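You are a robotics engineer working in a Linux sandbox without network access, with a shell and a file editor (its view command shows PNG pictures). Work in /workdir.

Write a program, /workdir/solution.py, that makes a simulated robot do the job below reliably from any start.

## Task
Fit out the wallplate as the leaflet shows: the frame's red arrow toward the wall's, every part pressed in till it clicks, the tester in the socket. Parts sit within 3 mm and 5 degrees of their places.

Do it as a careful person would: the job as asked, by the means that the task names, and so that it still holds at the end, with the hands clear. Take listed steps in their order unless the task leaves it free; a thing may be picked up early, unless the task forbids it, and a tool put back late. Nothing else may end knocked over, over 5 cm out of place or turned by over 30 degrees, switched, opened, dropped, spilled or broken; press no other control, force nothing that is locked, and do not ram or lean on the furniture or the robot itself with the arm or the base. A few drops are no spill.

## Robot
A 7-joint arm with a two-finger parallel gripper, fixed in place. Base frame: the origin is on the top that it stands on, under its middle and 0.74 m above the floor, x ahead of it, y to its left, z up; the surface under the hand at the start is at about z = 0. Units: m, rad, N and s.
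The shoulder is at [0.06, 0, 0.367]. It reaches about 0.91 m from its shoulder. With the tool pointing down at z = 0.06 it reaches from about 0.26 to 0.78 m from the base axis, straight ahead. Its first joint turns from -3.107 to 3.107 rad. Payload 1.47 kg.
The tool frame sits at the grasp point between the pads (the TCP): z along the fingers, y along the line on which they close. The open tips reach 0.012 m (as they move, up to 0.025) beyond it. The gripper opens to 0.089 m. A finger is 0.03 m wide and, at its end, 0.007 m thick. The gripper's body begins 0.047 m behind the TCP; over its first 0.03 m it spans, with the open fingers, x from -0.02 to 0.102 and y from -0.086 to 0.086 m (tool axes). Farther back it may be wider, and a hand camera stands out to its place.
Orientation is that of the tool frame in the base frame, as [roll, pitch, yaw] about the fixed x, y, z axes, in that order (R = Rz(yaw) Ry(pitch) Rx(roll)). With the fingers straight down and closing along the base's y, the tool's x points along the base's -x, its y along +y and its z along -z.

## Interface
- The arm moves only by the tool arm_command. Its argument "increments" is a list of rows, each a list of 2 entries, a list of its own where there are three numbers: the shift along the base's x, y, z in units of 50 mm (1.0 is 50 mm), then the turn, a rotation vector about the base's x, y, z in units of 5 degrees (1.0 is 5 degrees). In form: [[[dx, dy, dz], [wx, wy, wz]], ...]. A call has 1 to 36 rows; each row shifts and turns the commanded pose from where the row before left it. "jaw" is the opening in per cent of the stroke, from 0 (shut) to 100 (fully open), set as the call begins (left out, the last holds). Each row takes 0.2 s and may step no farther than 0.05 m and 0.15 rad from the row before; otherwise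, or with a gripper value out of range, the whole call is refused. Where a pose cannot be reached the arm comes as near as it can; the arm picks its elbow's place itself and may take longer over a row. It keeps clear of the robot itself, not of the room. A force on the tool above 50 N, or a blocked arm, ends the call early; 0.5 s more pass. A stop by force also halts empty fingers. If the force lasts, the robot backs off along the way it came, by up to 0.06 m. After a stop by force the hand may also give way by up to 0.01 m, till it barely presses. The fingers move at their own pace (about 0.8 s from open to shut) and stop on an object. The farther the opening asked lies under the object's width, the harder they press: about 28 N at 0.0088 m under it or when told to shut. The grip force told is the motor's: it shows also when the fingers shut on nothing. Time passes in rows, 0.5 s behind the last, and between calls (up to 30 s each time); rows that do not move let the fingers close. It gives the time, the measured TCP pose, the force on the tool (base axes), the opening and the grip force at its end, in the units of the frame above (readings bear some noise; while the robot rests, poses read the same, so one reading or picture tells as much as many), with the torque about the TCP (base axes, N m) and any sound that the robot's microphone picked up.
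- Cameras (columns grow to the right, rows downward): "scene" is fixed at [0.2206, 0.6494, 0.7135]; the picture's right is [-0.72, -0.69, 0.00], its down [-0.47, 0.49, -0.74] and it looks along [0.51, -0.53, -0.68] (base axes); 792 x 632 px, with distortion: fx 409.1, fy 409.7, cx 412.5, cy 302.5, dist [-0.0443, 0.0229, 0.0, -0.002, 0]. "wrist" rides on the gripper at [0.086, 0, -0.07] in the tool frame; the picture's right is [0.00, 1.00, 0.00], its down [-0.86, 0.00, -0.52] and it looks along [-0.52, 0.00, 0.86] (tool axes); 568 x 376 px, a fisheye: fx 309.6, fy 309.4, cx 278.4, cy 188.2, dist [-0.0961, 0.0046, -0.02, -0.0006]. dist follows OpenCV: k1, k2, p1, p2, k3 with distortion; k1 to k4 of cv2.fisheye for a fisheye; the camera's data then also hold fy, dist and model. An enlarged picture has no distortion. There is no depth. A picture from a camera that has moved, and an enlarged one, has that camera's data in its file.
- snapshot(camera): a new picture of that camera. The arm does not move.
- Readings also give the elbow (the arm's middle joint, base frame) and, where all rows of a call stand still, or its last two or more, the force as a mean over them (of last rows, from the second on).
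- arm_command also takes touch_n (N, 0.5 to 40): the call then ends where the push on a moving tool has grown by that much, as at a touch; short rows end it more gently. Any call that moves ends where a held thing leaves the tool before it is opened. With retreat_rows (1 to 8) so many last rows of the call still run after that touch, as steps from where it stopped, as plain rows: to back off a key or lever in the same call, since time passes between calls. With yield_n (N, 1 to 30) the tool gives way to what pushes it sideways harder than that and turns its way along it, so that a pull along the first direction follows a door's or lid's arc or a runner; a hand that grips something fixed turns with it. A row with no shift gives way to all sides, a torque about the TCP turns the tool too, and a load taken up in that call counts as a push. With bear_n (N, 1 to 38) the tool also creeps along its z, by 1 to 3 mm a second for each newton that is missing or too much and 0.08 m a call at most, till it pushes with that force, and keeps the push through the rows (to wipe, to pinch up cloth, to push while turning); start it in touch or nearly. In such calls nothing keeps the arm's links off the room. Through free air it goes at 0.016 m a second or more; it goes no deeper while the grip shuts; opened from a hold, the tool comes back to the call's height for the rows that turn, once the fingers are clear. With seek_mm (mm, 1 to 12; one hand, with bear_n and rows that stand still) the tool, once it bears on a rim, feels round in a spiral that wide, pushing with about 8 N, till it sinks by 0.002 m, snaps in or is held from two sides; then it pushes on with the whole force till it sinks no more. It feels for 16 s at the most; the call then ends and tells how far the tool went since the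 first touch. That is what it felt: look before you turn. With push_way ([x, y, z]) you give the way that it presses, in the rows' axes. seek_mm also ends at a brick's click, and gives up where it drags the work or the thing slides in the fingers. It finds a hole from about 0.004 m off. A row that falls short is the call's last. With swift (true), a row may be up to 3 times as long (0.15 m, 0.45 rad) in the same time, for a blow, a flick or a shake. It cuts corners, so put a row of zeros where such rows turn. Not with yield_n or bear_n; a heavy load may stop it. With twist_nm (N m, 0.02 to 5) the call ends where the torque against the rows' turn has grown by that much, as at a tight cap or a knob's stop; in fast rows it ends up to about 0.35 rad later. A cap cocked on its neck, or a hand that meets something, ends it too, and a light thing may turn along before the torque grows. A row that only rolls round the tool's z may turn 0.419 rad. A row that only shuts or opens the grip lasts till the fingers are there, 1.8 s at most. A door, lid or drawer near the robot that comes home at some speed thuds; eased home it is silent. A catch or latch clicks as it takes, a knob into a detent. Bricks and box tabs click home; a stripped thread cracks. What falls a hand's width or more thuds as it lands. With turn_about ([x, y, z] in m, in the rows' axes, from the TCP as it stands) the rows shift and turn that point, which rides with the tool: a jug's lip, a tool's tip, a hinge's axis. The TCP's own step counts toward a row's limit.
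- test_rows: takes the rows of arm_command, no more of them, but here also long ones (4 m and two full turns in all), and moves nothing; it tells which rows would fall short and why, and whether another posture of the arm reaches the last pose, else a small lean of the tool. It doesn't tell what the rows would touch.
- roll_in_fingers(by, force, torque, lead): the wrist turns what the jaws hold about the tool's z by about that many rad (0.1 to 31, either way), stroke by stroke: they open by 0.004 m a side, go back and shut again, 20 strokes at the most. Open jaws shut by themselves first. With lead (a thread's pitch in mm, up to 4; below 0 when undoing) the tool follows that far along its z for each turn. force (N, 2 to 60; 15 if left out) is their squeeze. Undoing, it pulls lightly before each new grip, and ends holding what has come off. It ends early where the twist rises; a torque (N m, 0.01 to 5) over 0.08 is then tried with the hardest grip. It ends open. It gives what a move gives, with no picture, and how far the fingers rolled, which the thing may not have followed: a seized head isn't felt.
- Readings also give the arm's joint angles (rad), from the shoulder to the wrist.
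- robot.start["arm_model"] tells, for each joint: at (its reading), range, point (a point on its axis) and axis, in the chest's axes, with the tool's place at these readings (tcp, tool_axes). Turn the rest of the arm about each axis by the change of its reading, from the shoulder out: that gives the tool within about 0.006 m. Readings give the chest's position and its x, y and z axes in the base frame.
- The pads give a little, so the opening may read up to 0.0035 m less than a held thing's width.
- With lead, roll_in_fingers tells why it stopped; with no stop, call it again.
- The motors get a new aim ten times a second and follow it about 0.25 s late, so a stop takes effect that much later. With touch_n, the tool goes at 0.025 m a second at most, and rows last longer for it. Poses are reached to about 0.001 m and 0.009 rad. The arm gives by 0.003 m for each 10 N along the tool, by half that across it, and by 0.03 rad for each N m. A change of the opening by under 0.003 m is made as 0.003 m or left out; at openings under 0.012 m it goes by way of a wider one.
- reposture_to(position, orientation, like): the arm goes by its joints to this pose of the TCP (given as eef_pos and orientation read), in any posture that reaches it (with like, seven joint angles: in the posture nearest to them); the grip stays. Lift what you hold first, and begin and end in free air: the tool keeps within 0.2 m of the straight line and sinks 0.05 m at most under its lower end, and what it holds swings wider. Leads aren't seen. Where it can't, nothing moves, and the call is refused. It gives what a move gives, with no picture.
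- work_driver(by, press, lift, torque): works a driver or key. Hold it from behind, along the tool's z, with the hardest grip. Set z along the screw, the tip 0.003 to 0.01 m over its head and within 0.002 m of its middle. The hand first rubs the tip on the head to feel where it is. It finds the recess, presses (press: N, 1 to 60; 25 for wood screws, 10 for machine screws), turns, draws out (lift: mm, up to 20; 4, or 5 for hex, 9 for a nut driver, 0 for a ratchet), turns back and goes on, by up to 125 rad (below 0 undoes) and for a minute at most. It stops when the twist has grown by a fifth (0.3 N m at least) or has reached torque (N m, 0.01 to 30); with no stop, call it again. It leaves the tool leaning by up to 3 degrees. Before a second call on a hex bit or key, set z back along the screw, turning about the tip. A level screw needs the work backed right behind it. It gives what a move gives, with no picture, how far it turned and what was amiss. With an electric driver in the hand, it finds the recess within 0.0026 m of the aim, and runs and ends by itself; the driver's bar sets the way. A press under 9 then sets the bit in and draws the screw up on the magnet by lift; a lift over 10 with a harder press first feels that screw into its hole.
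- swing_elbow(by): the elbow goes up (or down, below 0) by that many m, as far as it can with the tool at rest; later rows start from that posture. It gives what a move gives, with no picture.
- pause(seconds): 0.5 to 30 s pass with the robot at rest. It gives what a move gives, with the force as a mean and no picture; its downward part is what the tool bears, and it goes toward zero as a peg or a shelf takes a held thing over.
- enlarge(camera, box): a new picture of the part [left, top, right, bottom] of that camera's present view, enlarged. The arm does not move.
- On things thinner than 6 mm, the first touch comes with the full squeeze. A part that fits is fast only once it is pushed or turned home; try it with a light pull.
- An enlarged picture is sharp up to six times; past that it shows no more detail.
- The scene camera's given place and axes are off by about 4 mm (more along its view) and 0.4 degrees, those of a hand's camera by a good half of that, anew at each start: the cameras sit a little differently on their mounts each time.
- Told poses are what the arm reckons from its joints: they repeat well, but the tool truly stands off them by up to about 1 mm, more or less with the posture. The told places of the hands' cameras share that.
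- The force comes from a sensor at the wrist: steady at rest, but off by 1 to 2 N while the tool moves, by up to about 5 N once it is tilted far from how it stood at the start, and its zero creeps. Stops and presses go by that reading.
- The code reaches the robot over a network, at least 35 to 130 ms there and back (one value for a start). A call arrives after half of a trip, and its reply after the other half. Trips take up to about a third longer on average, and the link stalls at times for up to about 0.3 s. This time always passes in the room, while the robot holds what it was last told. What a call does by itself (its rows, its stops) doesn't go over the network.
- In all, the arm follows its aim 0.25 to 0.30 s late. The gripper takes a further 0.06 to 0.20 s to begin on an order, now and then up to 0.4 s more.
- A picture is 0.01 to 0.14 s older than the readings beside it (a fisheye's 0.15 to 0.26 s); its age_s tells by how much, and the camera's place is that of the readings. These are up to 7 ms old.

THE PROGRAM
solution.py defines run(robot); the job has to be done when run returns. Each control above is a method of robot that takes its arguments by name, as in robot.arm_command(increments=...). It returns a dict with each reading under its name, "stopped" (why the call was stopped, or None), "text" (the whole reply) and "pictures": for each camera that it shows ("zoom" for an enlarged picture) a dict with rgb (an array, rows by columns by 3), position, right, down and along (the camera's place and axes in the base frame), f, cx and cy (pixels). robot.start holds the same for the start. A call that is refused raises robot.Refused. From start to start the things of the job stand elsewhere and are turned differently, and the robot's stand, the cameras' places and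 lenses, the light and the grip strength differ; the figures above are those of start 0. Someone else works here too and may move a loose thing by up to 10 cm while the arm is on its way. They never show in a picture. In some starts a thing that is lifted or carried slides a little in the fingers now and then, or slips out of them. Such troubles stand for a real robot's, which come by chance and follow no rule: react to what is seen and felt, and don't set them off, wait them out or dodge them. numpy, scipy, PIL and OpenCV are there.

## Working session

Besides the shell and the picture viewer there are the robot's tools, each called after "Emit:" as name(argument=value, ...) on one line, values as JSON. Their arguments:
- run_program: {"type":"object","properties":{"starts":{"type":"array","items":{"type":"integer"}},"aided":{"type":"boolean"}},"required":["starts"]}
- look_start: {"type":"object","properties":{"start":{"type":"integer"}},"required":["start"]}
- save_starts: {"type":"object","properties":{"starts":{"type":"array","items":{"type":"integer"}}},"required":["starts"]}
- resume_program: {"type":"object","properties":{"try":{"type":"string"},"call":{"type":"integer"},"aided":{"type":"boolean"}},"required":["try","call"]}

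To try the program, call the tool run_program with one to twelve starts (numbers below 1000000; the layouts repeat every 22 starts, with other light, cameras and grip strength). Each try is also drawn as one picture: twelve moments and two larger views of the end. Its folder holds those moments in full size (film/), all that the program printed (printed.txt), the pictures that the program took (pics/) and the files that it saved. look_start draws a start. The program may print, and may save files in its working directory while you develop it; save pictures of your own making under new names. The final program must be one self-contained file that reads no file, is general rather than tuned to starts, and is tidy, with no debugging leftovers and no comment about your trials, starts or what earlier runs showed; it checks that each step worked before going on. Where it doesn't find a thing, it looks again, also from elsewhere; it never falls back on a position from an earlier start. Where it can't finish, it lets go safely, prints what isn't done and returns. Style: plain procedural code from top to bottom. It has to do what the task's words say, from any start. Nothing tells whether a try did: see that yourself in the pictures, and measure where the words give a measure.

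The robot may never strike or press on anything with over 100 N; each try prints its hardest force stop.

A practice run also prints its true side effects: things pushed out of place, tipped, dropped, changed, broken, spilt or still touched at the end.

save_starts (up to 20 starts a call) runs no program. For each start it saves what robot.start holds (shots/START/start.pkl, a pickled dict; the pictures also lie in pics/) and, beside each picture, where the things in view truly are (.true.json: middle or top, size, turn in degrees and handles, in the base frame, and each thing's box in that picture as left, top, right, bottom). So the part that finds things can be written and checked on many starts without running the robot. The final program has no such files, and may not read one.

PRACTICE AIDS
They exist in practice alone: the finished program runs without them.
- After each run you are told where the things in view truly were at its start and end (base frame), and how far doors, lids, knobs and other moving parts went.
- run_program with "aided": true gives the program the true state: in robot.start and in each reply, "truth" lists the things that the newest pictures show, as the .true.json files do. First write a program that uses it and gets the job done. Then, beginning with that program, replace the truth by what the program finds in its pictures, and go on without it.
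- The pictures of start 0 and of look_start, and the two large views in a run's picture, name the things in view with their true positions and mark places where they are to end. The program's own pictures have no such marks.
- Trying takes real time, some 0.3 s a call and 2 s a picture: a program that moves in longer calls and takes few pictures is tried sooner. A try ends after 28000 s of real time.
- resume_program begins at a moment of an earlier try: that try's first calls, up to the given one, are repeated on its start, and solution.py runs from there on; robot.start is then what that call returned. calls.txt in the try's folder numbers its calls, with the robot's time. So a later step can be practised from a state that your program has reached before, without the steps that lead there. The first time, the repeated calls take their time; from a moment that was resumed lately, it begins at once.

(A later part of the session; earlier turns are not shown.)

```bash
cd /workdir && cat s1_shapes.py
```

```text
"""Fits out the wallplate: frame, six modules, cover, tester and knob.

Lengths are in mm, and poses are 4 x 4 matrices in the base frame. The wall's own frame has
x to the right, y along its red arrow and z up from its face. Parts are found by matching
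their shapes to the hand camera's pictures, and moves are planned over a height map.
"""
import itertools
from functools import lru_cache
from types import SimpleNamespace

import cv2
import numpy as np
from scipy.spatial import ConvexHull
from scipy.spatial.transform import Rotation


# ---------------------------------------------------------------- geometry

inverse = np.linalg.inv
UP = np.array([0.0, 0.0, 1.0])


def unit(v):
    return np.asarray(v) / np.linalg.norm(v, axis=-1, keepdims=True)


def pose(axes, place=(0, 0, 0)):
    T = np.eye(4)
    T[:3, :3], T[:3, 3] = axes, place
    return T


def shift(x=0, y=0, z=0):
    return pose(np.eye(3), (x, y, z))


def turn(x=0, y=0, z=0):
    """The turn by a rotation vector in degrees."""
    return pose(cv2.Rodrigues(np.radians([x, y, z]))[0])


def nudge(step):
    return shift(*step[:3]) @ turn(*step[3:])


def turned(T):
    """The rotation vector of a pose, in degrees."""
    return Rotation.from_matrix(T[..., :3, :3]).as_rotvec(degrees=True)


def moved(T, points):
    return points @ np.swapaxes(T[..., :3, :3], -1, -2) + T[..., None, :3, 3]


def heading(v):
    return np.degrees(np.arctan2(v[1], v[0]))


def facing(along, across, place=(0, 0, 0)):
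    """The pose with z along one direction and y as near as can be to another."""
    z = unit(along)
    x = unit(np.cross(across, z))
    return pose(np.array([x, np.cross(z, x), z]).T, place)


# ---------------------------------------------------------------- shapes

# Each paint: its range of warmth, its greenness at both ends of that, and its range of brightness.
# All are logarithms of the colour against white.
PAINTS = {
    "top": ((-0.04, 0.08), (0.115, 0.09), (-1.6, -0.2)),
    "dark": ((-0.06, 0.08), (0.0, 0.0), (-3.0, -0.65)),
    "grey": ((-0.12, 0.03), (0.0, 0.0), (-1.1, -0.1)),
    "white": ((-0.05, 0.12), (-0.005, 0.01), (-0.45, 0.7)),
    "red": ((0.45, 1.8), (-0.25, -0.45), (-1.9, -0.1)),
    "orange": ((0.45, 1.7), (-0.11, 0.14), (-1.4, 0.2)),
    "yellow": ((0.4, 2.4), (0.05, 0.77), (-1.6, 0.2)),
    "blue": ((-1.1, -0.35), (0.11, 0.0), (-1.5, -0.1)),
    "brass": ((0.15, 0.8), (0.02, 0.17), (-1.6, 0.4)),
}
PAINT = {name: i for i, name in enumerate(PAINTS)}


def solid(points, paint):
    """A convex body, by its corners, faces and edges."""
    points = np.asarray(points, float)
    hull = ConvexHull(points)
    faces = hull.equations
    edges = [np.delete(corners, k) for i, corners in enumerate(hull.simplices)
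             for k, j in enumerate(hull.neighbors[i]) if j > i and faces[i, :3] @ faces[j, :3] < 0.9999]
    return SimpleNamespace(corners=points[hull.vertices], faces=np.unique(faces.round(5) + 0.0, axis=0),
                           edges=points[np.array(edges)], paint=PAINT[paint])


def block(xs, ys, zs, paint, bevel=0):
    corners = np.array(list(itertools.product(xs, ys, zs)), float)
    inward = np.sign(corners.mean(0) - corners) * bevel
    return solid(np.vstack([corners + inward * mask for mask in 1 - np.eye(3)]), paint)


def prism(outline, zs, paint, T=np.eye(4)):
    return solid(moved(T, np.array([(x, y, z) for x, y in outline for z in zs])), paint)


def circle(radius, x=0, y=0, sides=10):
    angles = np.arange(sides) * 2 * np.pi / sides
    return np.c_[x + radius * np.cos(angles), y + radius * np.sin(angles)]


def both(half):
    return -half, half


def grille(xs, ys, zs, paint):
    """Crossed bars, which lie between the first and second of xs, the third and fourth, and so on."""
    return ([block(bar, (ys[0], ys[-1]), zs, paint) for bar in np.reshape(xs, (-1, 2))]
            + [block((xs[0], xs[-1]), bar, zs, paint) for bar in np.reshape(ys, (-1, 2))])


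def mirrored(*values):
    return [-v for v in values[::-1]] + list(values)


def shape(solids, spacing=2.0):
    """Solids packed for casting rays, with points strewn along their edges."""
    counts = [len(s.faces) for s in solids]
    edges = np.vstack([s.edges for s in solids])
    runs = edges[:, 1] - edges[:, 0]
    shares = [(np.arange(n) + 0.5) / max(n, 1) for n in (np.linalg.norm(runs, axis=1) / spacing + 0.6).astype(int)]
    edge = np.repeat(np.arange(len(edges)), [len(s) for s in shares])
    corners = np.vstack([s.corners for s in solids])
    middle = (corners.min(0) + corners.max(0)) / 2
    return SimpleNamespace(
        solids=solids, corners=corners, middle=middle, radius=np.linalg.norm(corners - middle, axis=1).max(),
        faces=np.vstack([s.faces for s in solids]).astype(np.float32), starts=np.cumsum([0] + counts),
        paints=np.array([s.paint for s in solids] + [-1]),
        marks=edges[edge, 0] + np.concatenate(shares)[:, None] * runs[edge], runs=unit(runs[edge]))


def middle_of(body, T):
    return T[:3, :3] @ body.middle + T[:3, 3]


def cast(body, T, eye, rays):
    """How far rays from the eye go till they meet a body at pose T, and the paint and face that they meet."""
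    eye, rays = (eye - T[:3, 3]) @ T[:3, :3], (rays @ T[:3, :3]).astype(np.float32)
    far, paint, face = np.full(len(rays), 1e6), np.full(len(rays), -1), np.zeros(len(rays), int)
    aim = body.middle - eye
    near = np.flatnonzero((rays @ aim) ** 2 > aim @ aim - body.radius ** 2)
    slopes = body.faces[:, :3] @ rays[near].T + np.float32(1e-12)
    depths = -(body.faces @ np.append(eye, 1)).astype(np.float32)[:, None] / slopes
    entries, exits = np.where(slopes < 0, depths, -1), np.where(slopes < 0, np.inf, depths)
    for i, (a, b) in enumerate(zip(body.starts, body.starts[1:])):
        entry = entries[a:b].max(0)
        hit = (entry > 0) & (entry < exits[a:b].min(0)) & (entry < far[near])
        far[near[hit]], paint[near[hit]] = entry[hit], body.paints[i]
        face[near[hit]] = a + entries[a:b, hit].argmax(0)
    return far, paint, face


def module_shape(paint, front):
    """A module: z points out of its face, from the underside of its head."""
    screws = [prism(circle(2.6, x, -13), both(10.5), "brass", turn(x=90)) for x in both(11)]
    body = block(both(20.5), both(10.2), (-22, 0), "dark", 0 if paint == "red" else 0.6)
    tabs = [block(xs, both(6.95), (0, 1.5), paint) for xs in ((-23.45, -20), (20, 23.45))]
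    head = block(both(21), both(11.8), (0, 0.5 if paint == "red" else 8.5), paint)
    return shape([body, head] + tabs + screws + front)


def socket_front():
    rim = [prism([(sx * 21, 0), (sx * 18.2, 0), (sx * 10.8, sy * 8.6), (sx * 10.8, sy * 11.8), (sx * 21, sy * 11.8)],
                 (0, 8.5), "red") for sx in both(1) for sy in both(1)]
    rim += [block(both(21), ys, (0, 8.5), "red") for ys in ((-11.8, -8.6), (8.6, 11.8))]
    return rim + [prism(circle(2.4, x, y), (0, 0.6), "dark") for x, y in PINS]


def tester_shape():
    """The tester: z points from its nose to its lamps, and its middle pin is set off toward y."""
    nose = [(17.6, 0), (10.5, 8.05), (-10.5, 8.05), (-17.6, 0), (-10.5, -8.05), (10.5, -8.05)]
    return shape([block(both(19), both(11), (9, 45), "orange", 1.6), prism(nose, (0, 10), "orange")]
                 + [prism(circle(2, x, y, 8), (-19, 0), "brass") for x, y in PINS]
                 + [block(both(12.1), both(11.1), (z - 1, z + 1), "dark") for z in (22, 27, 32)])


def arrow(half, foot, tip):
    return prism([(-half, foot), (half, foot), (0, tip)], (-0.5, 0.05), "red")


PINS = ((-9.5, 0), (0, 3), (9.5, 0))
WALL_HEIGHT = 52.5
SHAPES = {
    "wall": shape(grille(mirrored(51.7, 100), mirrored(51.7, 85), (-12, 0), "white")
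                  + grille(mirrored(49.7, 51.7), mirrored(49.7, 51.7), (-WALL_HEIGHT, 0), "yellow")
                  + [block(both(50), both(50), (-WALL_HEIGHT, -48.5), "yellow"), arrow(7.7, 68, 82)]
                  + [block(xs, both(85), (-WALL_HEIGHT, -12), "brass") for xs in ((-100, -80), (80, 100))], 4),
    "frame": shape(grille(mirrored(4.1, 45.9, 56),
                          mirrored(10.6, 13.8, 35, 56), (-2.5, 0), "grey")
                   + grille(mirrored(4.1, 45.9, 49.3), mirrored(10.6, 13.8, 35, 49.3), (-12.5, -2), "grey")
                   + [arrow(6, 40, 50)], 4),
    "cover": shape(grille(mirrored(3.1, 46.8, 62), mirrored(37.1, 62), (-5.9, 0), "white")
                   + grille(mirrored(58, 62), mirrored(58, 62), (-11, -5), "white"), 4),
    "black": module_shape("dark", [prism(circle(4.6), (8, 17.5), "brass")]),
    "yellow": module_shape("yellow", [prism(circle(8, sides=14), (8, 9.9), "dark")]),
    "white": module_shape("white", [block(both(19.7), both(9.3), (8, 9.4), "white")]),
    "red": module_shape("red", socket_front()),
    "blue": module_shape("blue", [prism(circle(3), (8, 18.5), "grey")]),
    "tester": tester_shape(),
    "knob": shape([solid([(*p, z) for r, z in ((10.1, 0), (9.8, 13), (8.8, 15)) for p in circle(r, sides=20)], "white"),
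                   prism(circle(3), (-0.1, 1), "dark")], 3),
}
MODULES = ("black", "yellow", "white", "red", "blue")


def tip_reach(gap):
    """How far the fingertips reach past the TCP at an opening."""
    return np.sqrt(55 ** 2 - (gap / 2 - 9) ** 2) - 30


@lru_cache(maxsize=None)
def hand_shape(gap):
    """The fingers (first two solids), their links and the gripper's body, in the tool frame."""
    tip, pad = tip_reach(gap), gap / 2
    knuckle_y, knuckle_z = np.interp(gap, (0, 44, 89), (52, 72, 86)), np.interp(gap, (0, 44, 89), (-40, -50, -68))
    plate = [(side * x, tip - back) for x, back in ((15.5, 41), (15.5, 2), (13.5, 0)) for side in both(1)]
    link = [(pad, tip - 41), (pad + 14, tip - 40), (knuckle_y - 5, knuckle_z + 6), (knuckle_y, knuckle_z - 6),
            (40, -85), (12, -60)]
    solids = [solid([(x, side * y, z) for x, z in plate for y in (pad, pad + 6.5)], "dark") for side in both(1)]
    for side in both(1):
        solids.append(block(both(8), (side * pad, side * (pad + 13.5)), (tip - 45, tip - 7), "dark"))
        solids.append(solid([(x, side * y, z) for y, z in link for x in both(11)], "dark"))
    body = [(sx * x, sy * y, z) for x, y, z in ((24, 40, -46), (28, 52, -70), (38, 25, -110), (28, 52, -183),
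                                                (38, 25, -183)) for sx in both(1) for sy in both(1)]
    return shape(solids + [solid(body, "white"), block((-56, -30), both(16), (-118, -82), "dark")], 6)


CAMERA_BODY = shape([solid([(x, y, z) for x, z in ((110, -87), (98, -66), (75, -79), (37, -112), (37, -132))
                            for y in both(13)], "dark")], 6)
```

```bash
cd /workdir && cat s2_vision.py
```

```text
# ---------------------------------------------------------------- seeing

CAMERA = facing((-0.517, 0, 0.856), (-0.856, 0, -0.517), (86, 0, -70))
TOP_COLOUR = np.array([0.55, 0.615, 0.55])
HALF_TURN = turn(z=180)

eyes = SimpleNamespace(fix=np.eye(4), white=np.full(3, 180.0))


def picture(data, gap):
    """A picture of the hand camera, with the place that is told for it."""
    told = facing(data["along"], data["down"], 1000 * np.array(data["position"]))
    return SimpleNamespace(rgb=data["rgb"], told=told, hand=hand_shape(round(gap)), lens=data.get("dist"),
                           focus=np.array([data["f"], data.get("fy", data["f"])]),
                           centre=np.array([data["cx"], data["cy"]]))


def eye_of(pic):
    return (pic.told @ eyes.fix)[:3, 3]


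def pixels(pic, points, fix=None):
    """Where points show in a picture, and whether they are inside it."""
    local = moved(inverse(pic.told @ (eyes.fix if fix is None else fix)), points)
    off = np.hypot(local[..., 0], local[..., 1]) + 1e-9
    angle = np.arctan2(off, local[..., 2])
    if pic.lens is None:
        spread = np.tan(np.minimum(angle, 1.5))
    else:
        spread = angle * np.polyval([*pic.lens[::-1], 1], np.minimum(angle, 1.1) ** 2)
    at = local[..., :2] * (spread / off)[..., None] * pic.focus + pic.centre
    inside = (angle < 1.05) & (at > 1).all(-1) & (at < np.array(pic.rgb.shape[1::-1]) - 2).all(-1)
    return at.astype(np.float32), inside


def sample(image, at):
    return cv2.remap(image, at[..., 0], at[..., 1], cv2.INTER_LINEAR, borderMode=cv2.BORDER_REPLICATE)


def blurred(pic, sigma):
    return cv2.GaussianBlur(pic.rgb, (0, 0), sigma).astype(np.float32)


def balance_white(pic):
    """Takes the light's colour and strength from the green top."""
    rgb = blurred(pic, 2).reshape(-1, 3) + 1
    green = np.log(rgb) @ [-0.5, 1, -0.5]
    top = (green > 0.06) & (green < 0.2) & (rgb[:, 1] > np.maximum(rgb[:, 0], 50))
    if top.mean() > 0.03:
        eyes.white = np.median(rgb[top], axis=0) / TOP_COLOUR


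def paint_fits(rgb):
    """How well each colour agrees with each paint, from 0 to 1."""
    logs = np.log(rgb / eyes.white.astype(np.float32) + 0.06)
    light = logs.mean(-1)
    warm, green = logs[..., 0] - logs[..., 2], logs[..., 1] - (logs[..., 0] + logs[..., 2]) / 2
    costs = np.stack([((warm - np.clip(warm, *warmth)) / 0.08) ** 2
                      + ((green - np.interp(warm, warmth, greenness)) / (0.025 + 0.02 * abs(warm))) ** 2
                      + ((light - np.clip(light, *brightness)) / 0.12) ** 2
                      for warmth, greenness, brightness in PAINTS.values()], -1)
    return np.exp((costs.min(-1, keepdims=True) - costs) / 4).astype(np.float32)


def cast_all(things, eye, rays):
    """The nearest of several things along each ray: its distance, and its paint, or else the top's."""
    far, paint = np.full(len(rays), 1e6), np.full(len(rays), PAINT["top"])
    for body, T in things:
        distance, met, _ = cast(body, T, eye, rays)
        paint, far = np.where(distance < far, met, paint), np.minimum(far, distance)
    return far, paint


def behind_hand(pic, rays):
    """How far rays go till they meet the hand that took the picture."""
    return cast(pic.hand, pic.told @ inverse(CAMERA), eye_of(pic), rays)[0]


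def patch(pic, centre, half, step, known):
    """A square of rays round a point, with what a guess gains by showing each paint along each ray."""
    eye = eye_of(pic)
    reach = np.linalg.norm(centre - eye)
    axes = facing(centre - eye, pic.told[:3, 1])[:3, :3]
    line = np.arange(-round(half / step), round(half / step) + 1) * step
    points = centre + line[None, :, None] * axes[:, 0] + line[:, None, None] * axes[:, 1]
    at, inside = pixels(pic, points)
    rays = unit(points - eye)
    fits = paint_fits(sample(blurred(pic, max(0.3, 0.35 * step * pic.focus[0] / reach)), at))
    far, paint = cast_all(known, eye, rays.reshape(-1, 3))
    hidden = (far < reach - 25) | (behind_hand(pic, rays.reshape(-1, 3)) < 1e5)
    seen = inside & ~hidden.reshape(inside.shape)
    expected = np.take_along_axis(fits, paint.reshape(*seen.shape, 1), -1)
    gains = (fits - np.maximum(expected, 0.5)) * seen[..., None] * np.float32(step ** 2)
    return SimpleNamespace(eye=eye, rays=rays, far=far.reshape(seen.shape), fits=fits, gains=gains, seen=seen)


def match(pic, body, guesses, scope, step, known, plane=UP):
    """Slides each guessed pose along a plane to where its paints fit best. Gives a gain and a pose for each."""
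    centre = middle_of(body, guesses[0])
    view = patch(pic, centre, body.radius + scope, step, known)
    margin = round(scope / step)
    size = len(view.rays) - 2 * margin
    rays = view.rays[margin:margin + size, margin:margin + size].reshape(-1, 3)
    ahead = unit(centre - view.eye)
    paints = np.unique(body.paints[:-1])
    found = []
    for T in guesses:
        middle = middle_of(body, T)
        level = (middle - view.eye) @ plane
        T = shift(*(view.eye + ahead * level / (ahead @ plane) - middle)) @ T
        drawn = cast(body, T, view.eye, rays)[1].reshape(size, size)
        gain = sum(cv2.matchTemplate(view.gains[..., p], (drawn == p).astype(np.float32), cv2.TM_CCORR)
                   for p in paints)
        row, column = np.unravel_index(gain.argmax(), gain.shape)
        ray = view.rays[row + size // 2, column + size // 2]
        found.append((gain.max(), shift(*(level * (ray / (ray @ plane) - ahead / (ahead @ plane)))) @ T))
    return found


def ranked(items):
    """Items by their first entry, the highest first."""
    return sorted(items, key=lambda item: -item[0])


def judge(pic, body, T, known):
    """A pose's gain, how well its paints agree with the picture, and the share of it that is in view."""
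    step = max(body.radius / 50, 0.7 * np.linalg.norm(T[:3, 3] - eye_of(pic)) / pic.focus[0])
    view = patch(pic, middle_of(body, T), body.radius, step, known)
    far, drawn, _ = (values.reshape(view.seen.shape) for values in cast(body, T, view.eye, view.rays.reshape(-1, 3)))
    rows, columns = np.nonzero((drawn >= 0) & view.seen & (far < view.far + 2))
    shown = rows, columns, drawn[rows, columns]
    return view.gains[shown].sum(), view.fits[shown].sum() / (len(rows) + 1), len(rows) / (drawn >= 0).sum()


def edges_seen(pic, body, T, known):
    """The body's edge points that should show in a picture, and how plainly."""
    eye = eye_of(pic)
    rays = moved(T, body.marks) - eye
    reach = np.linalg.norm(rays, axis=1)
    aside = 0.15 * unit(np.cross(body.runs @ T[:3, :3].T, rays))
    (far1, paint1, face1), (far2, paint2, face2) = (cast(body, T, eye, unit(rays + s * aside)) for s in both(1))
    crease = (body.faces[face1, :3] * body.faces[face2, :3]).sum(1) < 0.5
    weight = np.where(paint1 != paint2, 1.0, np.where((abs(far1 - far2) > 2) | crease, 0.4, 0))
    index = np.flatnonzero((weight > 0) & (abs(np.minimum(far1, far2) - reach) < 0.9)
                           & pixels(pic, rays + eye)[1])
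    cover = np.minimum(cast_all(known, eye, unit(rays[index]))[0], behind_hand(pic, unit(rays[index])))
    index = index[cover > reach[index] - 3]
    return index, weight[index]


def find_edges(pic, image, body, T, index, scope):
    """The picture's edges beside the body's: their pixels, their normals in mm per pixel, and which are clear."""
    points = moved(T, body.marks[index])
    at = pixels(pic, points)[0]
    along = unit(pixels(pic, points + body.runs[index] @ T[:3, :3].T)[0] - at)
    across = along[:, ::-1] * np.float32([-1, 1])
    grain = np.linalg.norm(points.mean(0) - eye_of(pic)) / pic.focus[0]
    span = int(scope / grain) + 2
    steps = np.arange(-span - 2, span + 3, dtype=np.float32)
    lines = at[:, None] + steps[:, None] * across[:, None]
    profile = sum(sample(image, lines + k * along[:, None]) for k in (-2, 0, 2)) / 3
    slope = np.linalg.norm(profile[:, 2:] - profile[:, :-2], axis=2)
    before, middle, after = slope[:, :-2], slope[:, 1:-1], slope[:, 2:]
    peaks = (middle >= before) & (middle >= after) & (middle > 0.06)
    best = np.arange(len(at)), (peaks * np.sqrt(middle) * np.exp(-(steps[2:-2] / span) ** 2)).argmax(1)
    bend = before[best] - 2 * middle[best] + after[best]
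    offset = steps[2:-2][best[1]] + np.clip((before[best] - after[best]) / (2 * bend - 1e-6), -1, 1)
    return at + offset[:, None] * across, across * grain, peaks[best]


def refine(pics, body, T, known, slack, scopes, axes=np.eye(3), calibrate=False):
    """Fits a pose to the pictures' edges, within ever smaller scopes. Slack is how far it may shift and turn.

    Gives the pose and the share of its outline that lies on an edge. Can fit the camera's mount as well.
    """
    pivot = pose(axes, middle_of(body, T))
    slack = np.array([*slack, 2, 2, 2, 0.3, 0.3, 0.3] if calibrate else slack, float)
    images = [np.log(blurred(pic, 1) + 20) for pic in pics]

    def state(x):
        return pivot @ nudge(x[:6]) @ inverse(pivot) @ T, nudge(x[6:]) if calibrate else eyes.fix

    def misses(x):
        at, fix = state(x)
        return np.concatenate([((pixels(pic, moved(at, body.marks[index]), fix)[0] - spot) * normal).sum(1)
                               for pic, index, _, spot, normal, _ in seen])

    x = np.zeros(len(slack))
    for scope in scopes:
        at, eyes.fix = state(x)
        seen = []
        for pic, image in zip(pics, images):
            index, weight = edges_seen(pic, body, at, known)
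            if len(index) > 10:
                seen.append((pic, index, weight, *find_edges(pic, image, body, at, index, scope)))
        if not seen:
            return T, 0.0
        weight, clear = (np.concatenate([entry[k] for entry in seen]) for k in (2, 5))
        miss = misses(x)
        slopes = np.array([(misses(x + 0.1 * e) - miss) / 0.1 for e in np.eye(len(x))]).T
        for _ in range(4):
            trust = 8 * weight * clear / (1 + (3 * miss / scope) ** 2) ** 2
            step = np.linalg.solve(slopes.T * trust @ slopes + np.diag(slack ** -2),
                                   -slopes.T @ (trust * miss) - x / slack ** 2)
            x, miss = x + step, miss + slopes @ step
    at, eyes.fix = state(x)
    return at, (clear & (abs(miss) < 0.5))[weight == 1].sum() / ((weight == 1).sum() + 1)


def grounded(body, T):
    """A pose shifted so that the body touches z = 0 and has its middle over the origin."""
    return shift(*-middle_of(body, T)[:2], -moved(T, body.corners)[:, 2].min()) @ T


def rests(kind):
    """The ways a part can lie, the handiest first."""
    if kind in MODULES:
        tilts = [turn(), turn(x=85.5), turn(y=82.4), turn(y=151) if kind in ("black", "blue") else turn(x=180)]
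    else:
        tilts = {"knob": [turn(), turn(x=91), turn(x=180)],
                 "tester": [turn(x=90), turn(y=90), turn(x=180)]}.get(kind, [turn()])
    return [grounded(SHAPES[kind], T) for T in tilts]


def guesses_at(kind, place, ways):
    """A part's poses at a place, in the given ways of lying and all round."""
    def headings(rest):
        if abs(rest[2, 2]) < 0.99:
            return range(0, 360, 15)
        return [0] if kind == "knob" else range(0, 180, 10)
    return [shift(*place) @ turn(z=angle) @ rest for rest in ways for angle in headings(rest)]


def attitudes(kind):
    """Turns of a part all round. The flat parts are only tilted, and half turns about a part's z are left out."""
    flat = SHAPES[kind].radius > 50
    return [turn(z=angle) @ turn(x=tilt) @ turn(z=twist)
            for tilt in ((0, 10, 20, 30) if flat else np.linspace(0, 180, 9))
            for twist in np.arange(0, 180, 45 if flat else 22.5)[:1 if kind == "knob" or tilt % 180 == 0 else None]
            for angle in range(0, 360, 10 if flat else 15)]


def darker(pic, T, spots):
    """How much darker the first of some spots on a part shows than the others, as a logarithm."""
    reds = np.log(sample(blurred(pic, 1.5), pixels(pic, moved(T, np.array([spots], float)))[0])[0, :, 0] + 10)
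    return np.median(reds[1:]) - reds[0]


def flipped(kind, T):
    """The pose that looks most like a given one: end for end for the knob, or else half a turn round."""
    return T @ (shift(z=15) @ turn(x=180) if kind == "knob" else HALF_TURN)


def likeness(pic, kind, T, known):
    """How well a picture agrees with a pose in what tells it from the flipped one."""
    if kind == "red":
        return 25 * darker(pic, T, [(0, 3, 0.5), (0, -3, 0.5)])
    if kind == "knob":
        hole = darker(pic, T, [(0, 0, 0), *np.c_[circle(6.5), np.zeros(10)]])
        return 200 * (hole - 0.15) * (unit(T[:3, 3] - eye_of(pic)) @ T[:3, 2] > 0.4)
    return judge(pic, SHAPES[kind], T, known)[0]


def right_way_round(pics, kind, T, known):
    """Of a pose and the flipped one, that which the pictures favour, and by how much."""
    lead = sum(likeness(pic, kind, T, known) - likeness(pic, kind, flipped(kind, T), known) for pic in pics)
    return T if lead >= 0 else flipped(kind, T), abs(lead)


def best_fit(pics, body, roughs, known, slack, scopes):
    """Fits rough poses closely. Gives the best, and how sure it is, from 0 to 1."""
    results = []
    for rough in roughs:
        T, outline = refine(pics, body, rough, known, slack, scopes=scopes)
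        gain, agreement, in_view = np.mean([judge(pic, body, T, known) for pic in pics], axis=0)
        results.append((gain * (1 + outline), T, outline * agreement * min(1, 2 * in_view) * (gain > 20)))
    return ranked(results)[0][1:]


def recognise(pics, kind, guesses, scope, known):
    """The best of the guessed poses of a part, slid and turned on the level, and how sure it is."""
    body, roughs = SHAPES[kind], []
    for pic in pics:
        for _, T in ranked(match(pic, body, guesses, scope, body.radius / 20, known))[:3]:
            pivot = shift(*middle_of(body, T))
            near = [pivot @ turn(z=angle) @ inverse(pivot) @ T for angle in (0, -2.5, 2.5, -5, 5, -7.5, 7.5)]
            roughs.append(ranked(match(pic, body, near, body.radius / 10, body.radius / 40, known))[0][1])
    return best_fit(pics, body, roughs, known, (5, 5, 0.03, 0.1, 0.1, 10), (2.5, 1.5, 1, 0.6))


def recognise_loose(pics, kind, centre, scope, known):
    """The pose of a part that lies anyhow near a point, from pictures taken all round, and how sure it is."""
    body, roughs = SHAPES[kind], []
    guesses = [shift(*centre - middle_of(body, T)) @ T for T in attitudes(kind)]
    places = np.array([eye_of(pic) for pic in pics])
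    for views in zip(*(match(pic, body, guesses, scope, body.radius / 16, known) for pic in pics)):
        rays = unit([middle_of(body, T) for _, T in views] - places)
        across = np.eye(3) - rays[:, :, None] * rays[:, None]
        middle = np.linalg.solve(across.sum(0), np.einsum("nab,nb->a", across, places))
        T = views[0][1]
        roughs.append((sum(gain for gain, _ in views), shift(*middle - middle_of(body, T)) @ T))
    roughs = [T for _, T in ranked(roughs)[:12]]
    return best_fit(pics, body, roughs, known, (5, 5, 5, 12, 12, 12), (6, 4, 4, 2.5, 1.5, 1, 0.6))
```

```bash
cd /workdir && cat s3_room.py s4_arm.py
```

```text
# ---------------------------------------------------------------- the map of the room

CELL = 2.5
GRID = np.stack(np.meshgrid(np.arange(-300, 950, CELL), np.arange(-900, 900, CELL), [0], indexing="ij"), -1)[:, :, 0]
GRID = GRID.astype(np.float32)
RADIUS = np.hypot(GRID[..., 0] - 60, GRID[..., 1])
STAND = np.where(RADIUS < 70, 430, 100 * ((abs(GRID[..., 0]) < 142) & (abs(GRID[..., 1] - 45) < 177))
                 + 700 * (np.hypot(GRID[..., 0] + 95, GRID[..., 1] - 170) < 40)).astype(np.float32)
LOOSE_HEIGHT, LEAFLET_HEIGHT = 100, 280

room = SimpleNamespace(wall=None, fitted=[], clutter=None, table=None, paints=None, heights=None, layers={})


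def known_things():
    return [(SHAPES["wall"], room.wall)] + room.fitted


def grown(cells, margin):
    """Spreads each cell's value over an octagon of about that radius."""
    straight = round(0.4 * margin / CELL)
    cells = cv2.dilate(cells.astype(np.float32), np.ones((2 * straight + 1,) * 2))
    return cv2.dilate(cells, cv2.getStructuringElement(cv2.MORPH_CROSS, (3, 3)),
                      iterations=round(margin / CELL) - straight)


def under(cells, points):
    """The map's values under points."""
    index = np.clip(((points[..., :2] - GRID[0, 0, :2]) / CELL + 0.5).astype(int), 0, np.array(cells.shape[:2]) - 1)
    return cells[index[..., 0], index[..., 1]]


def footprint(body, T):
    """A body's height over each cell."""
    heights = np.zeros(RADIUS.shape, np.float32)
    eye = middle_of(body, T) + 5000 * UP
    near = np.linalg.norm(GRID[..., :2] - eye[:2], axis=-1) < body.radius + CELL
    rays = unit(GRID[near] + T[2, 3] * UP - eye)
    heights[near] = np.maximum(eye[2] + cast(body, T, eye, rays)[0] * rays[:, 2], 0)
    return heights


def redraw():
    """Puts the clutter, the robot's stand, the wall and the fitted parts into one height map."""
    things = [footprint(*thing) for thing in known_things()] if room.wall is not None else []
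    room.heights, room.layers = np.max([room.clutter, STAND] + things, axis=0), {}


def layer(margin):
    """The height map with everything that stands on the top made larger by a margin."""
    if margin not in room.layers:
        room.layers[margin] = grown(room.heights + margin * (room.heights > 0), margin)
    return room.layers[margin]


def on_wall_axes():
    """Each cell's x and y in the wall's frame."""
    return np.moveaxis(moved(inverse(room.wall), GRID)[..., :2], -1, 0)


def assume_clutter():
    """Takes the top as covered all over, with leaflets that lean back anywhere beyond the wall."""
    beyond = on_wall_axes()[1] - 165 if room.wall is not None else RADIUS - 250
    room.clutter = np.clip(2.2 * beyond, LOOSE_HEIGHT, LEAFLET_HEIGHT).astype(np.float32)
    redraw()


def shown(pic, image, points):
    """An image's values where points show in a picture, and which points show there beside the hand."""
    at, inside = pixels(pic, points)
    index = np.where(inside[..., None], at + 0.5, 0).astype(int)
    return image[index[..., 1], index[..., 0]], inside & (pic.blind[index[..., 1], index[..., 0]] == 0)


def prepare(pic):
    """Notes a picture's paints, and where the top and the hand show in it."""
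    pic.fits = paint_fits(blurred(pic, 1.2))
    pic.bare = cv2.erode(np.uint8(pic.fits[..., PAINT["top"]] > 0.95), np.ones((3, 3))) > 0
    pic.blind = np.zeros(pic.bare.shape, np.uint8)
    for part in pic.hand.solids[:-2]:
        outline = pixels(pic, moved(pic.told @ inverse(CAMERA), part.corners))[0]
        cv2.fillConvexPoly(pic.blind, cv2.convexHull(outline.astype(np.int32)), 1)
    pic.blind = cv2.dilate(pic.blind, np.ones((15, 15)))


def bare_at(pics, points):
    """Whether some picture shows the bare top at or behind each point."""
    return np.any([np.logical_and(*shown(pic, pic.bare, points)) for pic in pics], axis=0)


def map_room(pics):
    """Carves the height map from pictures taken all round, and notes the paints that show over each cell."""
    for pic in pics:
        prepare(pic)
    bare = bare_at(pics, GRID)
    wide = cv2.morphologyEx(np.uint8(bare), cv2.MORPH_OPEN, np.ones((15, 15)))
    hull = cv2.fillConvexPoly(np.zeros_like(wide), cv2.convexHull(cv2.findNonZero(wide)), 1)
    room.table = cv2.erode(hull, np.ones((7, 7))) > 0
    x, y = on_wall_axes()
    assume_clutter()
    room.clutter[bare | (~room.table & (y < 150)) | ((abs(x) < 104) & (abs(y) < 89))] = 0
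    for height in (4, 8, 12, 16, 21, 26, 32, 40, 50, 65, 80, 100, 130, 160, 200):
        doubt = room.table & (room.clutter > height)
        room.clutter[doubt] = np.where(bare_at(pics, GRID[doubt] + height * UP), height, room.clutter[doubt])
    room.clutter = cv2.medianBlur(room.clutter, 3)
    room.clutter[room.clutter < 6] = 0
    redraw()
    room.paints = paints_from_above(pics)


def paints_from_above(pics):
    """How well each paint fits what lies over each cell, by the pictures that look down on it most steeply."""
    covered = room.table & (grown(room.clutter, 10) > 0) & (STAND == 0)
    points = GRID[covered] + 12 * UP
    bare = np.eye(len(PAINTS), dtype=np.float32)[PAINT["top"]]
    fits, weights = 1e-6 * bare, 1e-6
    for pic in pics:
        values, seen = shown(pic, pic.fits, points)
        rays = unit(points - eye_of(pic))
        seen &= cast_all(known_things(), eye_of(pic), rays)[0] > np.linalg.norm(points - eye_of(pic), axis=1)
        weight = (seen * rays[:, 2] ** 16)[:, None]
        fits, weights = fits + weight * values, weights + weight
    paints = np.tile(bare, (*RADIUS.shape, 1))
    paints[covered] = fits / weights
    return paints


def likely_places(kind, ways, count):
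    """The places on the map that look most like a part with the bare top round it and are near the wall."""
    body = SHAPES[kind]
    span = round((body.radius + 12) / CELL)
    x, y = np.mgrid[-span:span + 1, -span:span + 1] * CELL
    rays = unit(np.c_[x.ravel(), y.ravel(), np.full(x.size, -5000)])
    paints = np.ascontiguousarray(np.moveaxis(room.paints, -1, 0))
    best = np.zeros(RADIUS.shape, np.float32)
    for T in guesses_at(kind, (0, 0, 0), ways):
        drawn = cast(body, T, 5000 * UP, rays)[1].reshape(x.shape)
        masks = {p: drawn == p for p in np.unique(drawn[drawn >= 0]) if (drawn == p).sum() > 0.1 * (drawn >= 0).sum()}
        masks[PAINT["top"]] = grown(drawn >= 0, 10) > grown(drawn >= 0, 2.5)
        shares = [cv2.filter2D(paints[p], -1, np.float32(mask / mask.sum())) for p, mask in masks.items()]
        best = np.maximum(best, np.prod(shares, axis=0) * shares[-1] ** 2)
    best *= ((grown(room.clutter, 10) > 0) & (RADIUS < 920)) / (1 + (np.hypot(*on_wall_axes()) / 500) ** 6)
    cells = np.argwhere((best >= grown(best, body.radius)) & (best > 0.01))
    return [GRID[tuple(cell)].astype(float) for cell in sorted(cells, key=lambda cell: -best[tuple(cell)])[:count]]


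# ---------------------------------------------------------------- the arm

STROKE = 88.8
STILL = [[0, 0, 0], [0, 0, 0]]

arm = SimpleNamespace(robot=None, model=None, lens=None, tool=None, joints=None, gap=None, held=None, snaps=0, pops=0)


def read_model(start):
    """Takes in the arm's joints and the hand camera's lens."""
    model, chest = start["arm_model"], np.array(start["chest position"])
    points, axes = 1000 * (model["point"] + chest), unit(model["axis"])
    twists = np.zeros((7, 4, 4))
    twists[:, :3, :3], twists[:, :3, 3] = np.cross(np.eye(3), axes[:, None]), np.cross(points, axes)
    tool = facing(model["tool_axes"][2], model["tool_axes"][1], 1000 * (model["tcp"] + chest))
    arm.model = SimpleNamespace(at=np.array(model["at"]), limits=np.array(model["range"]).T, points=points,
                                axes=axes, twists=twists, tool=tool)
    arm.lens = picture(start["pictures"]["wrist"], STROKE)


def links(joints):
    """The tool's pose, and a point on each joint's axis with its direction, for an array of postures."""
    model = arm.model
    angles = (joints - model.at)[..., None, None]
    frames = np.eye(4) + np.sin(angles) * model.twists + (1 - np.cos(angles)) * (model.twists @ model.twists)
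    for j in range(1, 7):
        frames[:, j] = frames[:, j - 1] @ frames[:, j]
    points, axes = (np.einsum("njab,jb->nja", frames[..., :3, :3], v) for v in (model.points, model.axes))
    return frames[:, 6] @ model.tool, points + frames[..., :3, 3], axes


def solve(tools, joints, rounds):
    """Postures near the given ones that reach tool poses, and whether each does."""
    for _ in range(rounds):
        at, points, axes = links(joints)
        spin = np.cross(at[:, :3, :3], tools[:, :3, :3], axis=1).sum(2) / 2
        sine = np.linalg.norm(spin, axis=1) + 1e-9
        angle = np.arctan2(sine, ((at[:, :3, :3] * tools[:, :3, :3]).sum((1, 2)) - 1) / 2)
        miss = np.c_[(tools - at)[:, :3, 3] / 300, spin * (angle / sine)[:, None]]
        slopes = np.concatenate([np.cross(axes, at[:, None, :3, 3] - points) / 300, axes], 2)
        step = (slopes @ np.linalg.solve(slopes.swapaxes(1, 2) @ slopes + 2e-3 * np.eye(6), miss[..., None]))[..., 0]
        step /= np.maximum(1, abs(step).max(1, keepdims=True) / 0.4)
        joints = np.clip(joints + step, arm.model.limits[0] + 0.15, arm.model.limits[1] - 0.15)
    return joints, np.linalg.norm(miss, axis=1) < 0.003


@lru_cache(maxsize=None)
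def hand_points(gap):
    """Points on the fingers with their links, and points on the gripper's body and camera."""
    hand = hand_shape(gap)
    points = np.vstack([hand.corners, hand.marks, CAMERA_BODY.corners, CAMERA_BODY.marks])
    points = points[np.unique(np.round(points / 5), axis=0, return_index=True)[1]].astype(np.float32)
    return points[points[:, 2] > -35], points[points[:, 2] <= -35]


def above_map(points, margin):
    """Whether all the points of each set lie over the height map, by a margin."""
    return (points[..., 2] > under(layer(margin), points)).all(-1)


def hand_clear(tools, gap, margin):
    """Whether the hand keeps a margin from everything at each pose; its body keeps a wider one."""
    fingers, body = (moved(tools.astype(np.float32), points) for points in hand_points(round(gap)))
    return above_map(fingers, margin) & above_map(body, margin + 5) & (body[..., 2].min(-1) > 10)


def distance_to(points, start, end):
    """The least distance of each set of points from a stretch of line."""
    run, offsets = (end - start)[:, None], points - start[:, None]
    share = np.clip((offsets * run).sum(-1) / (run * run).sum(-1), 0, 1)
    return np.linalg.norm(offsets - share[..., None] * run, axis=-1).min(-1)


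def arm_clear(joints):
    """Whether forearm and wrist keep off the room, and the hand off the arm, in each posture."""
    tools, points, axes = links(joints)
    shoulder, elbow, wrist = points[:, 1], points[:, 3], points[:, 5]
    forearm = wrist - 300 * axes[:, 4]
    cuff = moved(tools, np.array([(0, 0, -200.0), (0, 0, -250)]))
    bones = np.concatenate([np.linspace(wrist, forearm, 7, axis=1), elbow[:, None], cuff], 1)
    hand = moved(tools, np.vstack([CAMERA_BODY.corners[::2], hand_shape(60).corners[::7]]))
    return (above_map(bones, 60) & (bones[..., 2].min(1) > 70)
            & (distance_to(hand, wrist, forearm) > 55) & (distance_to(hand, shoulder, elbow) > 90))


def postures(runs):
    """For each run of tool poses, the best posture at its first from which the arm can follow it, and a cost.

    The cost is infinite where there is none.
    """
    seeds = np.array([(0, 0.2, 0, 1.6, roll, 1.2, twist) for roll in (0, -1.4, 1.4) for twist in (0, -2, 2)])
    joints = np.tile(seeds, (len(runs), 1))
    runs = np.repeat(runs, len(seeds), axis=0)
    joints[:, 0] = np.arctan2(runs[:, 0, 1, 3], runs[:, 0, 0, 3] - 60)
    joints, good = solve(runs[:, 0], joints, 35)
    costs = np.full(len(joints), np.inf)
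    index = np.flatnonzero(good)
    costs[index] = 0.15 * abs(joints[index] - arm.joints).max(1) + abs(joints[index]) @ [0, 0, 0.3, 0, 0.15, 0, 0.05]
    for k in range(runs.shape[1]):
        later, good = solve(runs[index, k], joints[index], 10)
        swing = abs(later - joints[index]).max(1, initial=0)
        costs[index] += np.where(good & arm_clear(later) & (swing < 0.9), swing ** 2, np.inf)
        costs[index] += 2 * np.maximum(0, 0.35 - abs(later[:, 5]))
    best = costs.reshape(-1, len(seeds)).argmin(1) + np.arange(0, len(costs), len(seeds))
    return joints[best], costs[best]


def between(start, end, step):
    """Postures on the straight way from one to another, without the first."""
    return np.linspace(start, end, int(abs(end - start).max() / step) + 2)[1:]


def way_clear(joints, margin):
    """Whether the arm, and what it holds, keep a margin along these postures. It may begin in a cramped one."""
    tools = links(joints)[0]
    points = np.vstack(hand_points(round(arm.gap)))
    if arm.held:
        points = np.vstack([points, moved(arm.held.pose, SHAPES[arm.held.kind].marks[::3])])
    points, easy = moved(tools, points), arm_clear(joints)
    return above_map(points, margin).all() and points[..., 2].min() > margin and easy[easy.argmax():].all()


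def find_way(goal):
    """Postures that lead from the present one to a goal, as low as leaves room; None if there is no way."""
    ends = np.array([arm.joints, goal])
    lifts = (0, 50, 120, 220, 330)
    lifted = [solve(shift(z=lift) @ links(ends)[0], ends, 20)[0] for lift in lifts]
    pairs = sorted(itertools.product(range(len(lifts)), repeat=2), key=lambda pair: sum(pair) + max(pair))
    for margin in (30, 15, 5):
        for a, b in pairs:
            first, last = lifted[a][0], lifted[b][1]
            if way_clear(between(first, last, 0.04), margin) and way_clear(between(last, goal, 0.04), 2.5):
                return [arm.joints] + [first] * (a > 0) + [last] * (b > 0) + [goal]
    return None


def note(reading):
    """Takes in the arm's readings, and raises if what it held has gone."""
    arm.tool = pose(Rotation.from_euler("xyz", reading["orientation"]).as_matrix(), 1000 * np.array(reading["eef_pos"]))
    arm.joints, arm.gap = np.array(reading["joint angles"]), 1000 * reading["grip_width"]
    heard = str(reading.get("heard"))
    arm.snaps, arm.pops = arm.snaps + heard.count("snap"), arm.pops + heard.count("pop")
    if arm.held and arm.gap < max(arm.held.width - 12, 1.5):
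        kind, arm.held = arm.held.kind, None
        raise RuntimeError(f"the {kind} part slipped out of the fingers")
    return reading


def follow(tools, **options):
    """Moves the tool through poses, a row for each."""
    rows = [[((b - a)[:3, 3] / 50).tolist(), (turned(b @ inverse(a)) / 5).tolist()]
            for a, b in zip([arm.tool, *tools], tools)]
    return note(arm.robot.arm_command(increments=rows, **options))


def slide(tool, step=20, **options):
    """Moves the tool straight to a pose, in rows of at most a step."""
    run, spin = (tool - arm.tool)[:3, 3], turned(tool @ inverse(arm.tool))
    count = min(36, 1 + int(max(np.linalg.norm(run) / step, np.linalg.norm(spin) / 5)))
    return follow([pose((turn(*spin * share) @ arm.tool)[:3, :3], arm.tool[:3, 3] + run * share)
                   for share in np.arange(1, count + 1) / count], **options)


def stand_still(rows, **options):
    return note(arm.robot.arm_command(increments=[STILL] * rows, **options))


def open_to(gap):
    stand_still(5, jaw=min(100, 100 * gap / STROKE))


def distance_from(tool):
    """How far the tool is from a pose, counting a degree as a millimetre."""
    return np.linalg.norm([*(tool - arm.tool)[:3, 3], *turned(tool @ inverse(arm.tool))])


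def travel(tool, goal):
    """Takes the arm to a tool pose in a posture, round whatever is in the way."""
    stops = find_way(goal)
    if stops is None:
        raise RuntimeError("there is no clear way for the arm")
    steps = np.vstack([between(a, b, 0.8) for a, b in zip(stops, stops[1:])])
    for joints, target in zip(steps, [*links(steps)[0][:-1], tool]):
        angles = Rotation.from_matrix(target[:3, :3]).as_euler("xyz")
        try:
            reading = note(arm.robot.reposture_to(position=(target[:3, 3] / 1000).tolist(), orientation=angles.tolist(),
                                                  like=joints.tolist()))
        except arm.robot.Refused:
            reading = follow([*links(between(arm.joints, joints, 0.04))[0], target])
        if reading["stopped"] and distance_from(target) > 15:
            raise RuntimeError("the arm was stopped on its way")
    if distance_from(tool) > 8:
        raise RuntimeError("the arm fell short of its aim")


def snapshot():
    note(arm.robot.pause(seconds=0.5))
    return picture(arm.robot.snapshot(camera="wrist")["pictures"]["wrist"], arm.gap)


def close_up(centre, half):
    """An enlarged picture of the space round a point."""
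    note(arm.robot.pause(seconds=0.5))
    arm.lens.told = arm.tool @ CAMERA
    size = np.array(arm.lens.rgb.shape[1::-1])
    span = half * arm.lens.focus[0] / np.linalg.norm(centre - eye_of(arm.lens))
    at = np.clip(pixels(arm.lens, centre[None])[0][0], 0, size)
    box = [int(v) for corner in (at - span, at + span) for v in np.clip(corner, 0, size)]
    return picture(arm.robot.enlarge(camera="wrist", box=box)["pictures"]["zoom"], arm.gap)
```

```bash
cd /workdir && cat s5_plan.py
```

```text
# ---------------------------------------------------------------- choosing grasps and moves

LEANS = (0, 15, -15, 30, -30, 45, -45, 55, -55)
BACK_OFF, LIFT = 70, 60
X, Y, Z = np.eye(3)


def pinch(point, axis, width, depth, cost=0.0, play=16, fitting=0, leans=LEANS, rough=False):
    """A place to grip a part. The tips go a depth past the point, with some play between the open jaws.

    Fitting is the most that the tool may lean from the part's axis when this grip puts it in its seat.
    A rough grip may turn the part as it closes, and serves only to get it out of an awkward place.
    """
    return SimpleNamespace(point=np.array(point, float), axis=np.array(axis), width=width, depth=depth, cost=cost,
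                           play=play, fitting=fitting, leans=leans, rough=rough)


def rough_pinches(kind, T):
    """Grips across a small part at pose T, from all round."""
    body, found = SHAPES[kind], []
    for angle in range(0, 180, 15) if body.radius < 50 else []:
        axis = turn(z=heading(T[:3, 0]) + angle)[:3, 0] @ T[:3, :3]
        spans = (body.corners - body.middle) @ axis
        point = body.middle + axis * (spans.max() + spans.min()) / 2
        for aside in (0, 9, -9) if kind == "tester" and angle == 0 else (0,):
            found += [pinch(point + aside * Z, axis, np.ptp(spans), depth, cost=2 + (depth < 0), rough=True)
                      for depth in (5, -1)]
    return found


def module_pinches(kind):
    front = SHAPES[kind].corners[:, 2].max()
    return [*(pinch((0, y, 6), X, 42, 3, fitting=2, leans=(0,)) for y in both(5)), pinch((0, 0, 0.75), X, 46.9, 5),
            pinch((0, 0, (front - 22) / 2), Z, front + 22, 6, cost=1), pinch((0, 0, 4), Y, 23.6, 5, cost=1)]


PINCHES = {
    "frame": [pinch((x, 0, -4), Y, 27.6, 5, play=9, fitting=31, leans=LEANS[:7]) for x in both(25)]
    + [pinch((x, y, -2.5), Y, 21, 6, cost=2, play=9, leans=LEANS[:7]) for x in both(25) for y in both(45.5)]
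    + [pinch((0, y, -2.5), X, 8.2, 2, cost=1.5, leans=LEANS[5:]) for y in (-24.4, 0, 24.4)],
    "cover": [pinch((0, 0, -3), X, 6.2, 5.5, fitting=2), pinch((0, 0, -3), X, 6.2, 0.5, cost=3)]
    + [pinch((x, y, -3), Y, 24.9, 4, cost=2) for x in both(25) for y in both(49.5)],
    "tester": [pinch((0, 0, 32), X, 38, 8, fitting=47), pinch((0, 0, 32), Y, 22, 8, cost=0.3, fitting=47)],
    "knob": [pinch((0, 0, 9), turn(z=angle)[:3, 0], 20, 5, fitting=16) for angle in range(0, 180, 30)]
    + [pinch((0, 0, 7.5), X, 20, 1, cost=0.3, leans=LEANS[3:])],
    **{kind: module_pinches(kind) for kind in MODULES},
}


def raised(T, height):
    return shift(z=height) @ T


def backed(T, distance):
    return T @ shift(z=-distance)


def lean_of(tool):
    return np.degrees(np.arccos(np.clip(-tool[2, 2], -1, 1)))


def grasps(kind, T, pinches):
    """The grasps by these pinches of a part at pose T, with the fingers kept off what it lies on."""
    floor = moved(T, SHAPES[kind].corners)[:, 2].min()
    found = []
    for place in pinches:
        axis = T[:3, :3] @ place.axis
        if abs(axis[2]) > 0.55 or (place.leans == (0,) and T[2, 2] < 0.99):
            continue
        down = unit(axis * axis[2] - UP)
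        side = np.cross(axis, down)
        for lean, cant, sign in itertools.product(np.radians(place.leans), (0, 9, -9)[:1 + 2 * place.rough], both(1)):
            along, across = np.cos(lean) * down + np.sin(lean) * side, np.cos(lean) * side - np.sin(lean) * down
            tips = moved(T, place.point[None])[0] + place.depth * along + 10 * np.sin(lean) * across
            tips[2] = max(tips[2], floor + 2.5 + 14.5 * abs(np.sin(lean)) + 0.6 * abs(cant))
            tool = backed(facing(along, sign * axis, tips) @ turn(x=cant), tip_reach(place.width))
            found.append(SimpleNamespace(pinch=place, tool=tool, grip=inverse(T) @ tool,
                                         cost=place.cost + abs(cant) / 15 + 8 * axis[2] ** 2))
    return found


def room_for(tool, place):
    """The opening with which the hand can come to a pose and leave it, and a cost for a tight fit; or None."""
    tools = np.array([backed(tool, distance) for distance in (0, 15, 40, BACK_OFF)])
    for play, margin, cost in ((16, 10, 0), (16, 5, 0.3), (10, 2.5, 1), (7, 0, 3)):
        gap = place.width + min(play, place.play)
        if hand_clear(tools, gap, margin).all():
            return gap, cost + (lean_of(tool) / 50) ** 2
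    return None


def within_reach(moves):
    """Of moves along a run of tool poses, the cheapest that the arm can make, each with its first posture."""
    moves = sorted(moves, key=lambda move: move.cost)
    for first in range(0, len(moves), 80):
        batch = moves[first:first + 80]
        for move, joints, strain in zip(batch, *postures(np.array([move.run for move in batch]))):
            move.joints, move.cost = joints, move.cost + strain
        if possible := [move for move in batch if np.isfinite(move.cost)]:
            return sorted(possible, key=lambda move: move.cost)
    return []


def reachable_grasps(kind, T, pinches):
    """The grasps for which there is room and a posture, each with its opening, cheapest first."""
    roomy = []
    for grasp in grasps(kind, T, pinches):
        if space := room_for(grasp.tool, grasp.pinch):
            grasp.gap, grasp.cost = space[0], grasp.cost + space[1]
            grasp.run = backed(grasp.tool, BACK_OFF), grasp.tool, raised(grasp.tool, LIFT)
            roomy.append(grasp)
    return within_reach(roomy)


def fitting_move(options, seat):
    """The best way to put a part into its seat with one of these grasps, or None.

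    The fingers are wider than a module, so they may stand out only toward the slot that is still empty.
    """
    moves = []
    for grasp, angle in itertools.product(options, seat.turns):
        if turn(z=angle)[1, :3] @ grasp.pinch.point < -1:
            continue
        goal = room.wall @ seat.pose @ turn(z=angle)
        tool = goal @ grasp.grip
        run = raised(tool, seat.entry + 25), tool, backed(tool, BACK_OFF)
        if lean_of(tool) < grasp.pinch.fitting and hand_clear(np.array(run[::2]), grasp.gap, 5).all():
            moves.append(SimpleNamespace(grasp=grasp, goal=goal, run=run, fits=True,
                                         cost=grasp.cost + (lean_of(tool) / 35) ** 2))
    return next(iter(within_reach(moves)), None)


def free_spots(kind, near):
    """A few roomy places on the top, within easy reach."""
    free = room.table & (room.heights == 0)
    space = cv2.distanceTransform(np.uint8(free), cv2.DIST_L2, 5) * CELL - SHAPES[kind].radius
    costs = (np.maximum(0, 70 - space) / 20 + np.maximum(0, abs(RADIUS - 490) - 80) / 40
             + np.linalg.norm(GRID[..., :2] - near[:2], axis=-1) / 400 + np.where(space < 10, np.inf, 0))
    spots = []
    while len(spots) < 4 and np.isfinite(costs.min()):
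        spots.append((GRID.reshape(-1, 3)[costs.argmin()].astype(float), costs.min()))
        costs[np.linalg.norm(GRID - spots[-1][0], axis=-1) < 70] = np.inf
    return spots


def resting_moves(kind, options, rest, near):
    """The ways to set a part down at a free spot, lying in a given way, with one of these grasps.

    Where the fingers would reach the top first, the part is let go from a few millimetres up.
    """
    moves = []
    for grasp, lying in itertools.product(options, (rest, rest @ HALF_TURN)[:1 + (abs(rest[2, 2]) < 0.99)]):
        tool = lying @ grasp.grip
        fall = max(0, 1 - moved(tool, hand_shape(round(grasp.pinch.width)).corners)[:, 2].min())
        if lean_of(tool) < 60 and abs(tool[2, 1]) < 0.6 and fall < 9:
            moves.append((grasp.cost + fall / 3 + 8 * tool[2, 1] ** 2, grasp, raised(lying, fall)))
    moves, roomy = sorted(moves, key=lambda move: move[0])[:6], []
    for (spot, cost), (price, grasp, lying), angle in itertools.product(free_spots(kind, near), moves, range(0, 360, 30)):
        goal = shift(*spot) @ turn(z=angle) @ lying
        tool = goal @ grasp.grip
        if space := room_for(tool, grasp.pinch):
            roomy.append(SimpleNamespace(grasp=grasp, goal=goal, gap=space[0], fits=False,
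                                         run=(raised(tool, LIFT), tool, backed(tool, BACK_OFF)),
                                         cost=price + cost + space[1]))
    return within_reach(roomy)


def way_of_lying(kind, T):
    return np.argmax([abs(rest[2, :2]) @ abs(T[2, :2]) + rest[2, 2] * T[2, 2] for rest in rests(kind)])


def forward_move(kind, T, options, seat):
    """A move into the seat, or else to a handier way of lying; None if these grasps allow neither."""
    if move := fitting_move(options, seat):
        return move
    for rest in rests(kind)[:way_of_lying(kind, T)]:
        if moves := resting_moves(kind, options, rest, T[:3, 3]):
            return moves[0]
    return None


def next_move(kind, T, seat, aside=False):
    """A roomy move forward, or else one that sets the part aside at a place from which there is such a move."""
    options = reachable_grasps(kind, T, PINCHES[kind])
    forward = None if aside else forward_move(kind, T, options, seat)
    if forward and forward.cost < 4.5:
        return forward
    if not options or options[0].cost > 3.5:
        options = sorted(options + reachable_grasps(kind, T, rough_pinches(kind, T)), key=lambda grasp: grasp.cost)
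    tried = []
    for move in resting_moves(kind, options, rests(kind)[way_of_lying(kind, T)], T[:3, 3]):
        if forward and move.cost > forward.cost - 1.5:
            break
        if len(tried) < 24 and not any(np.allclose(move.goal, goal) for goal in tried):
            tried.append(move.goal)
            later = forward_move(kind, move.goal, reachable_grasps(kind, move.goal, PINCHES[kind]), seat)
            if later and later.cost < 4.5:
                return move
    return forward or next(iter(resting_moves(kind, options, grounded(SHAPES[kind], T), T[:3, 3])), None)
```

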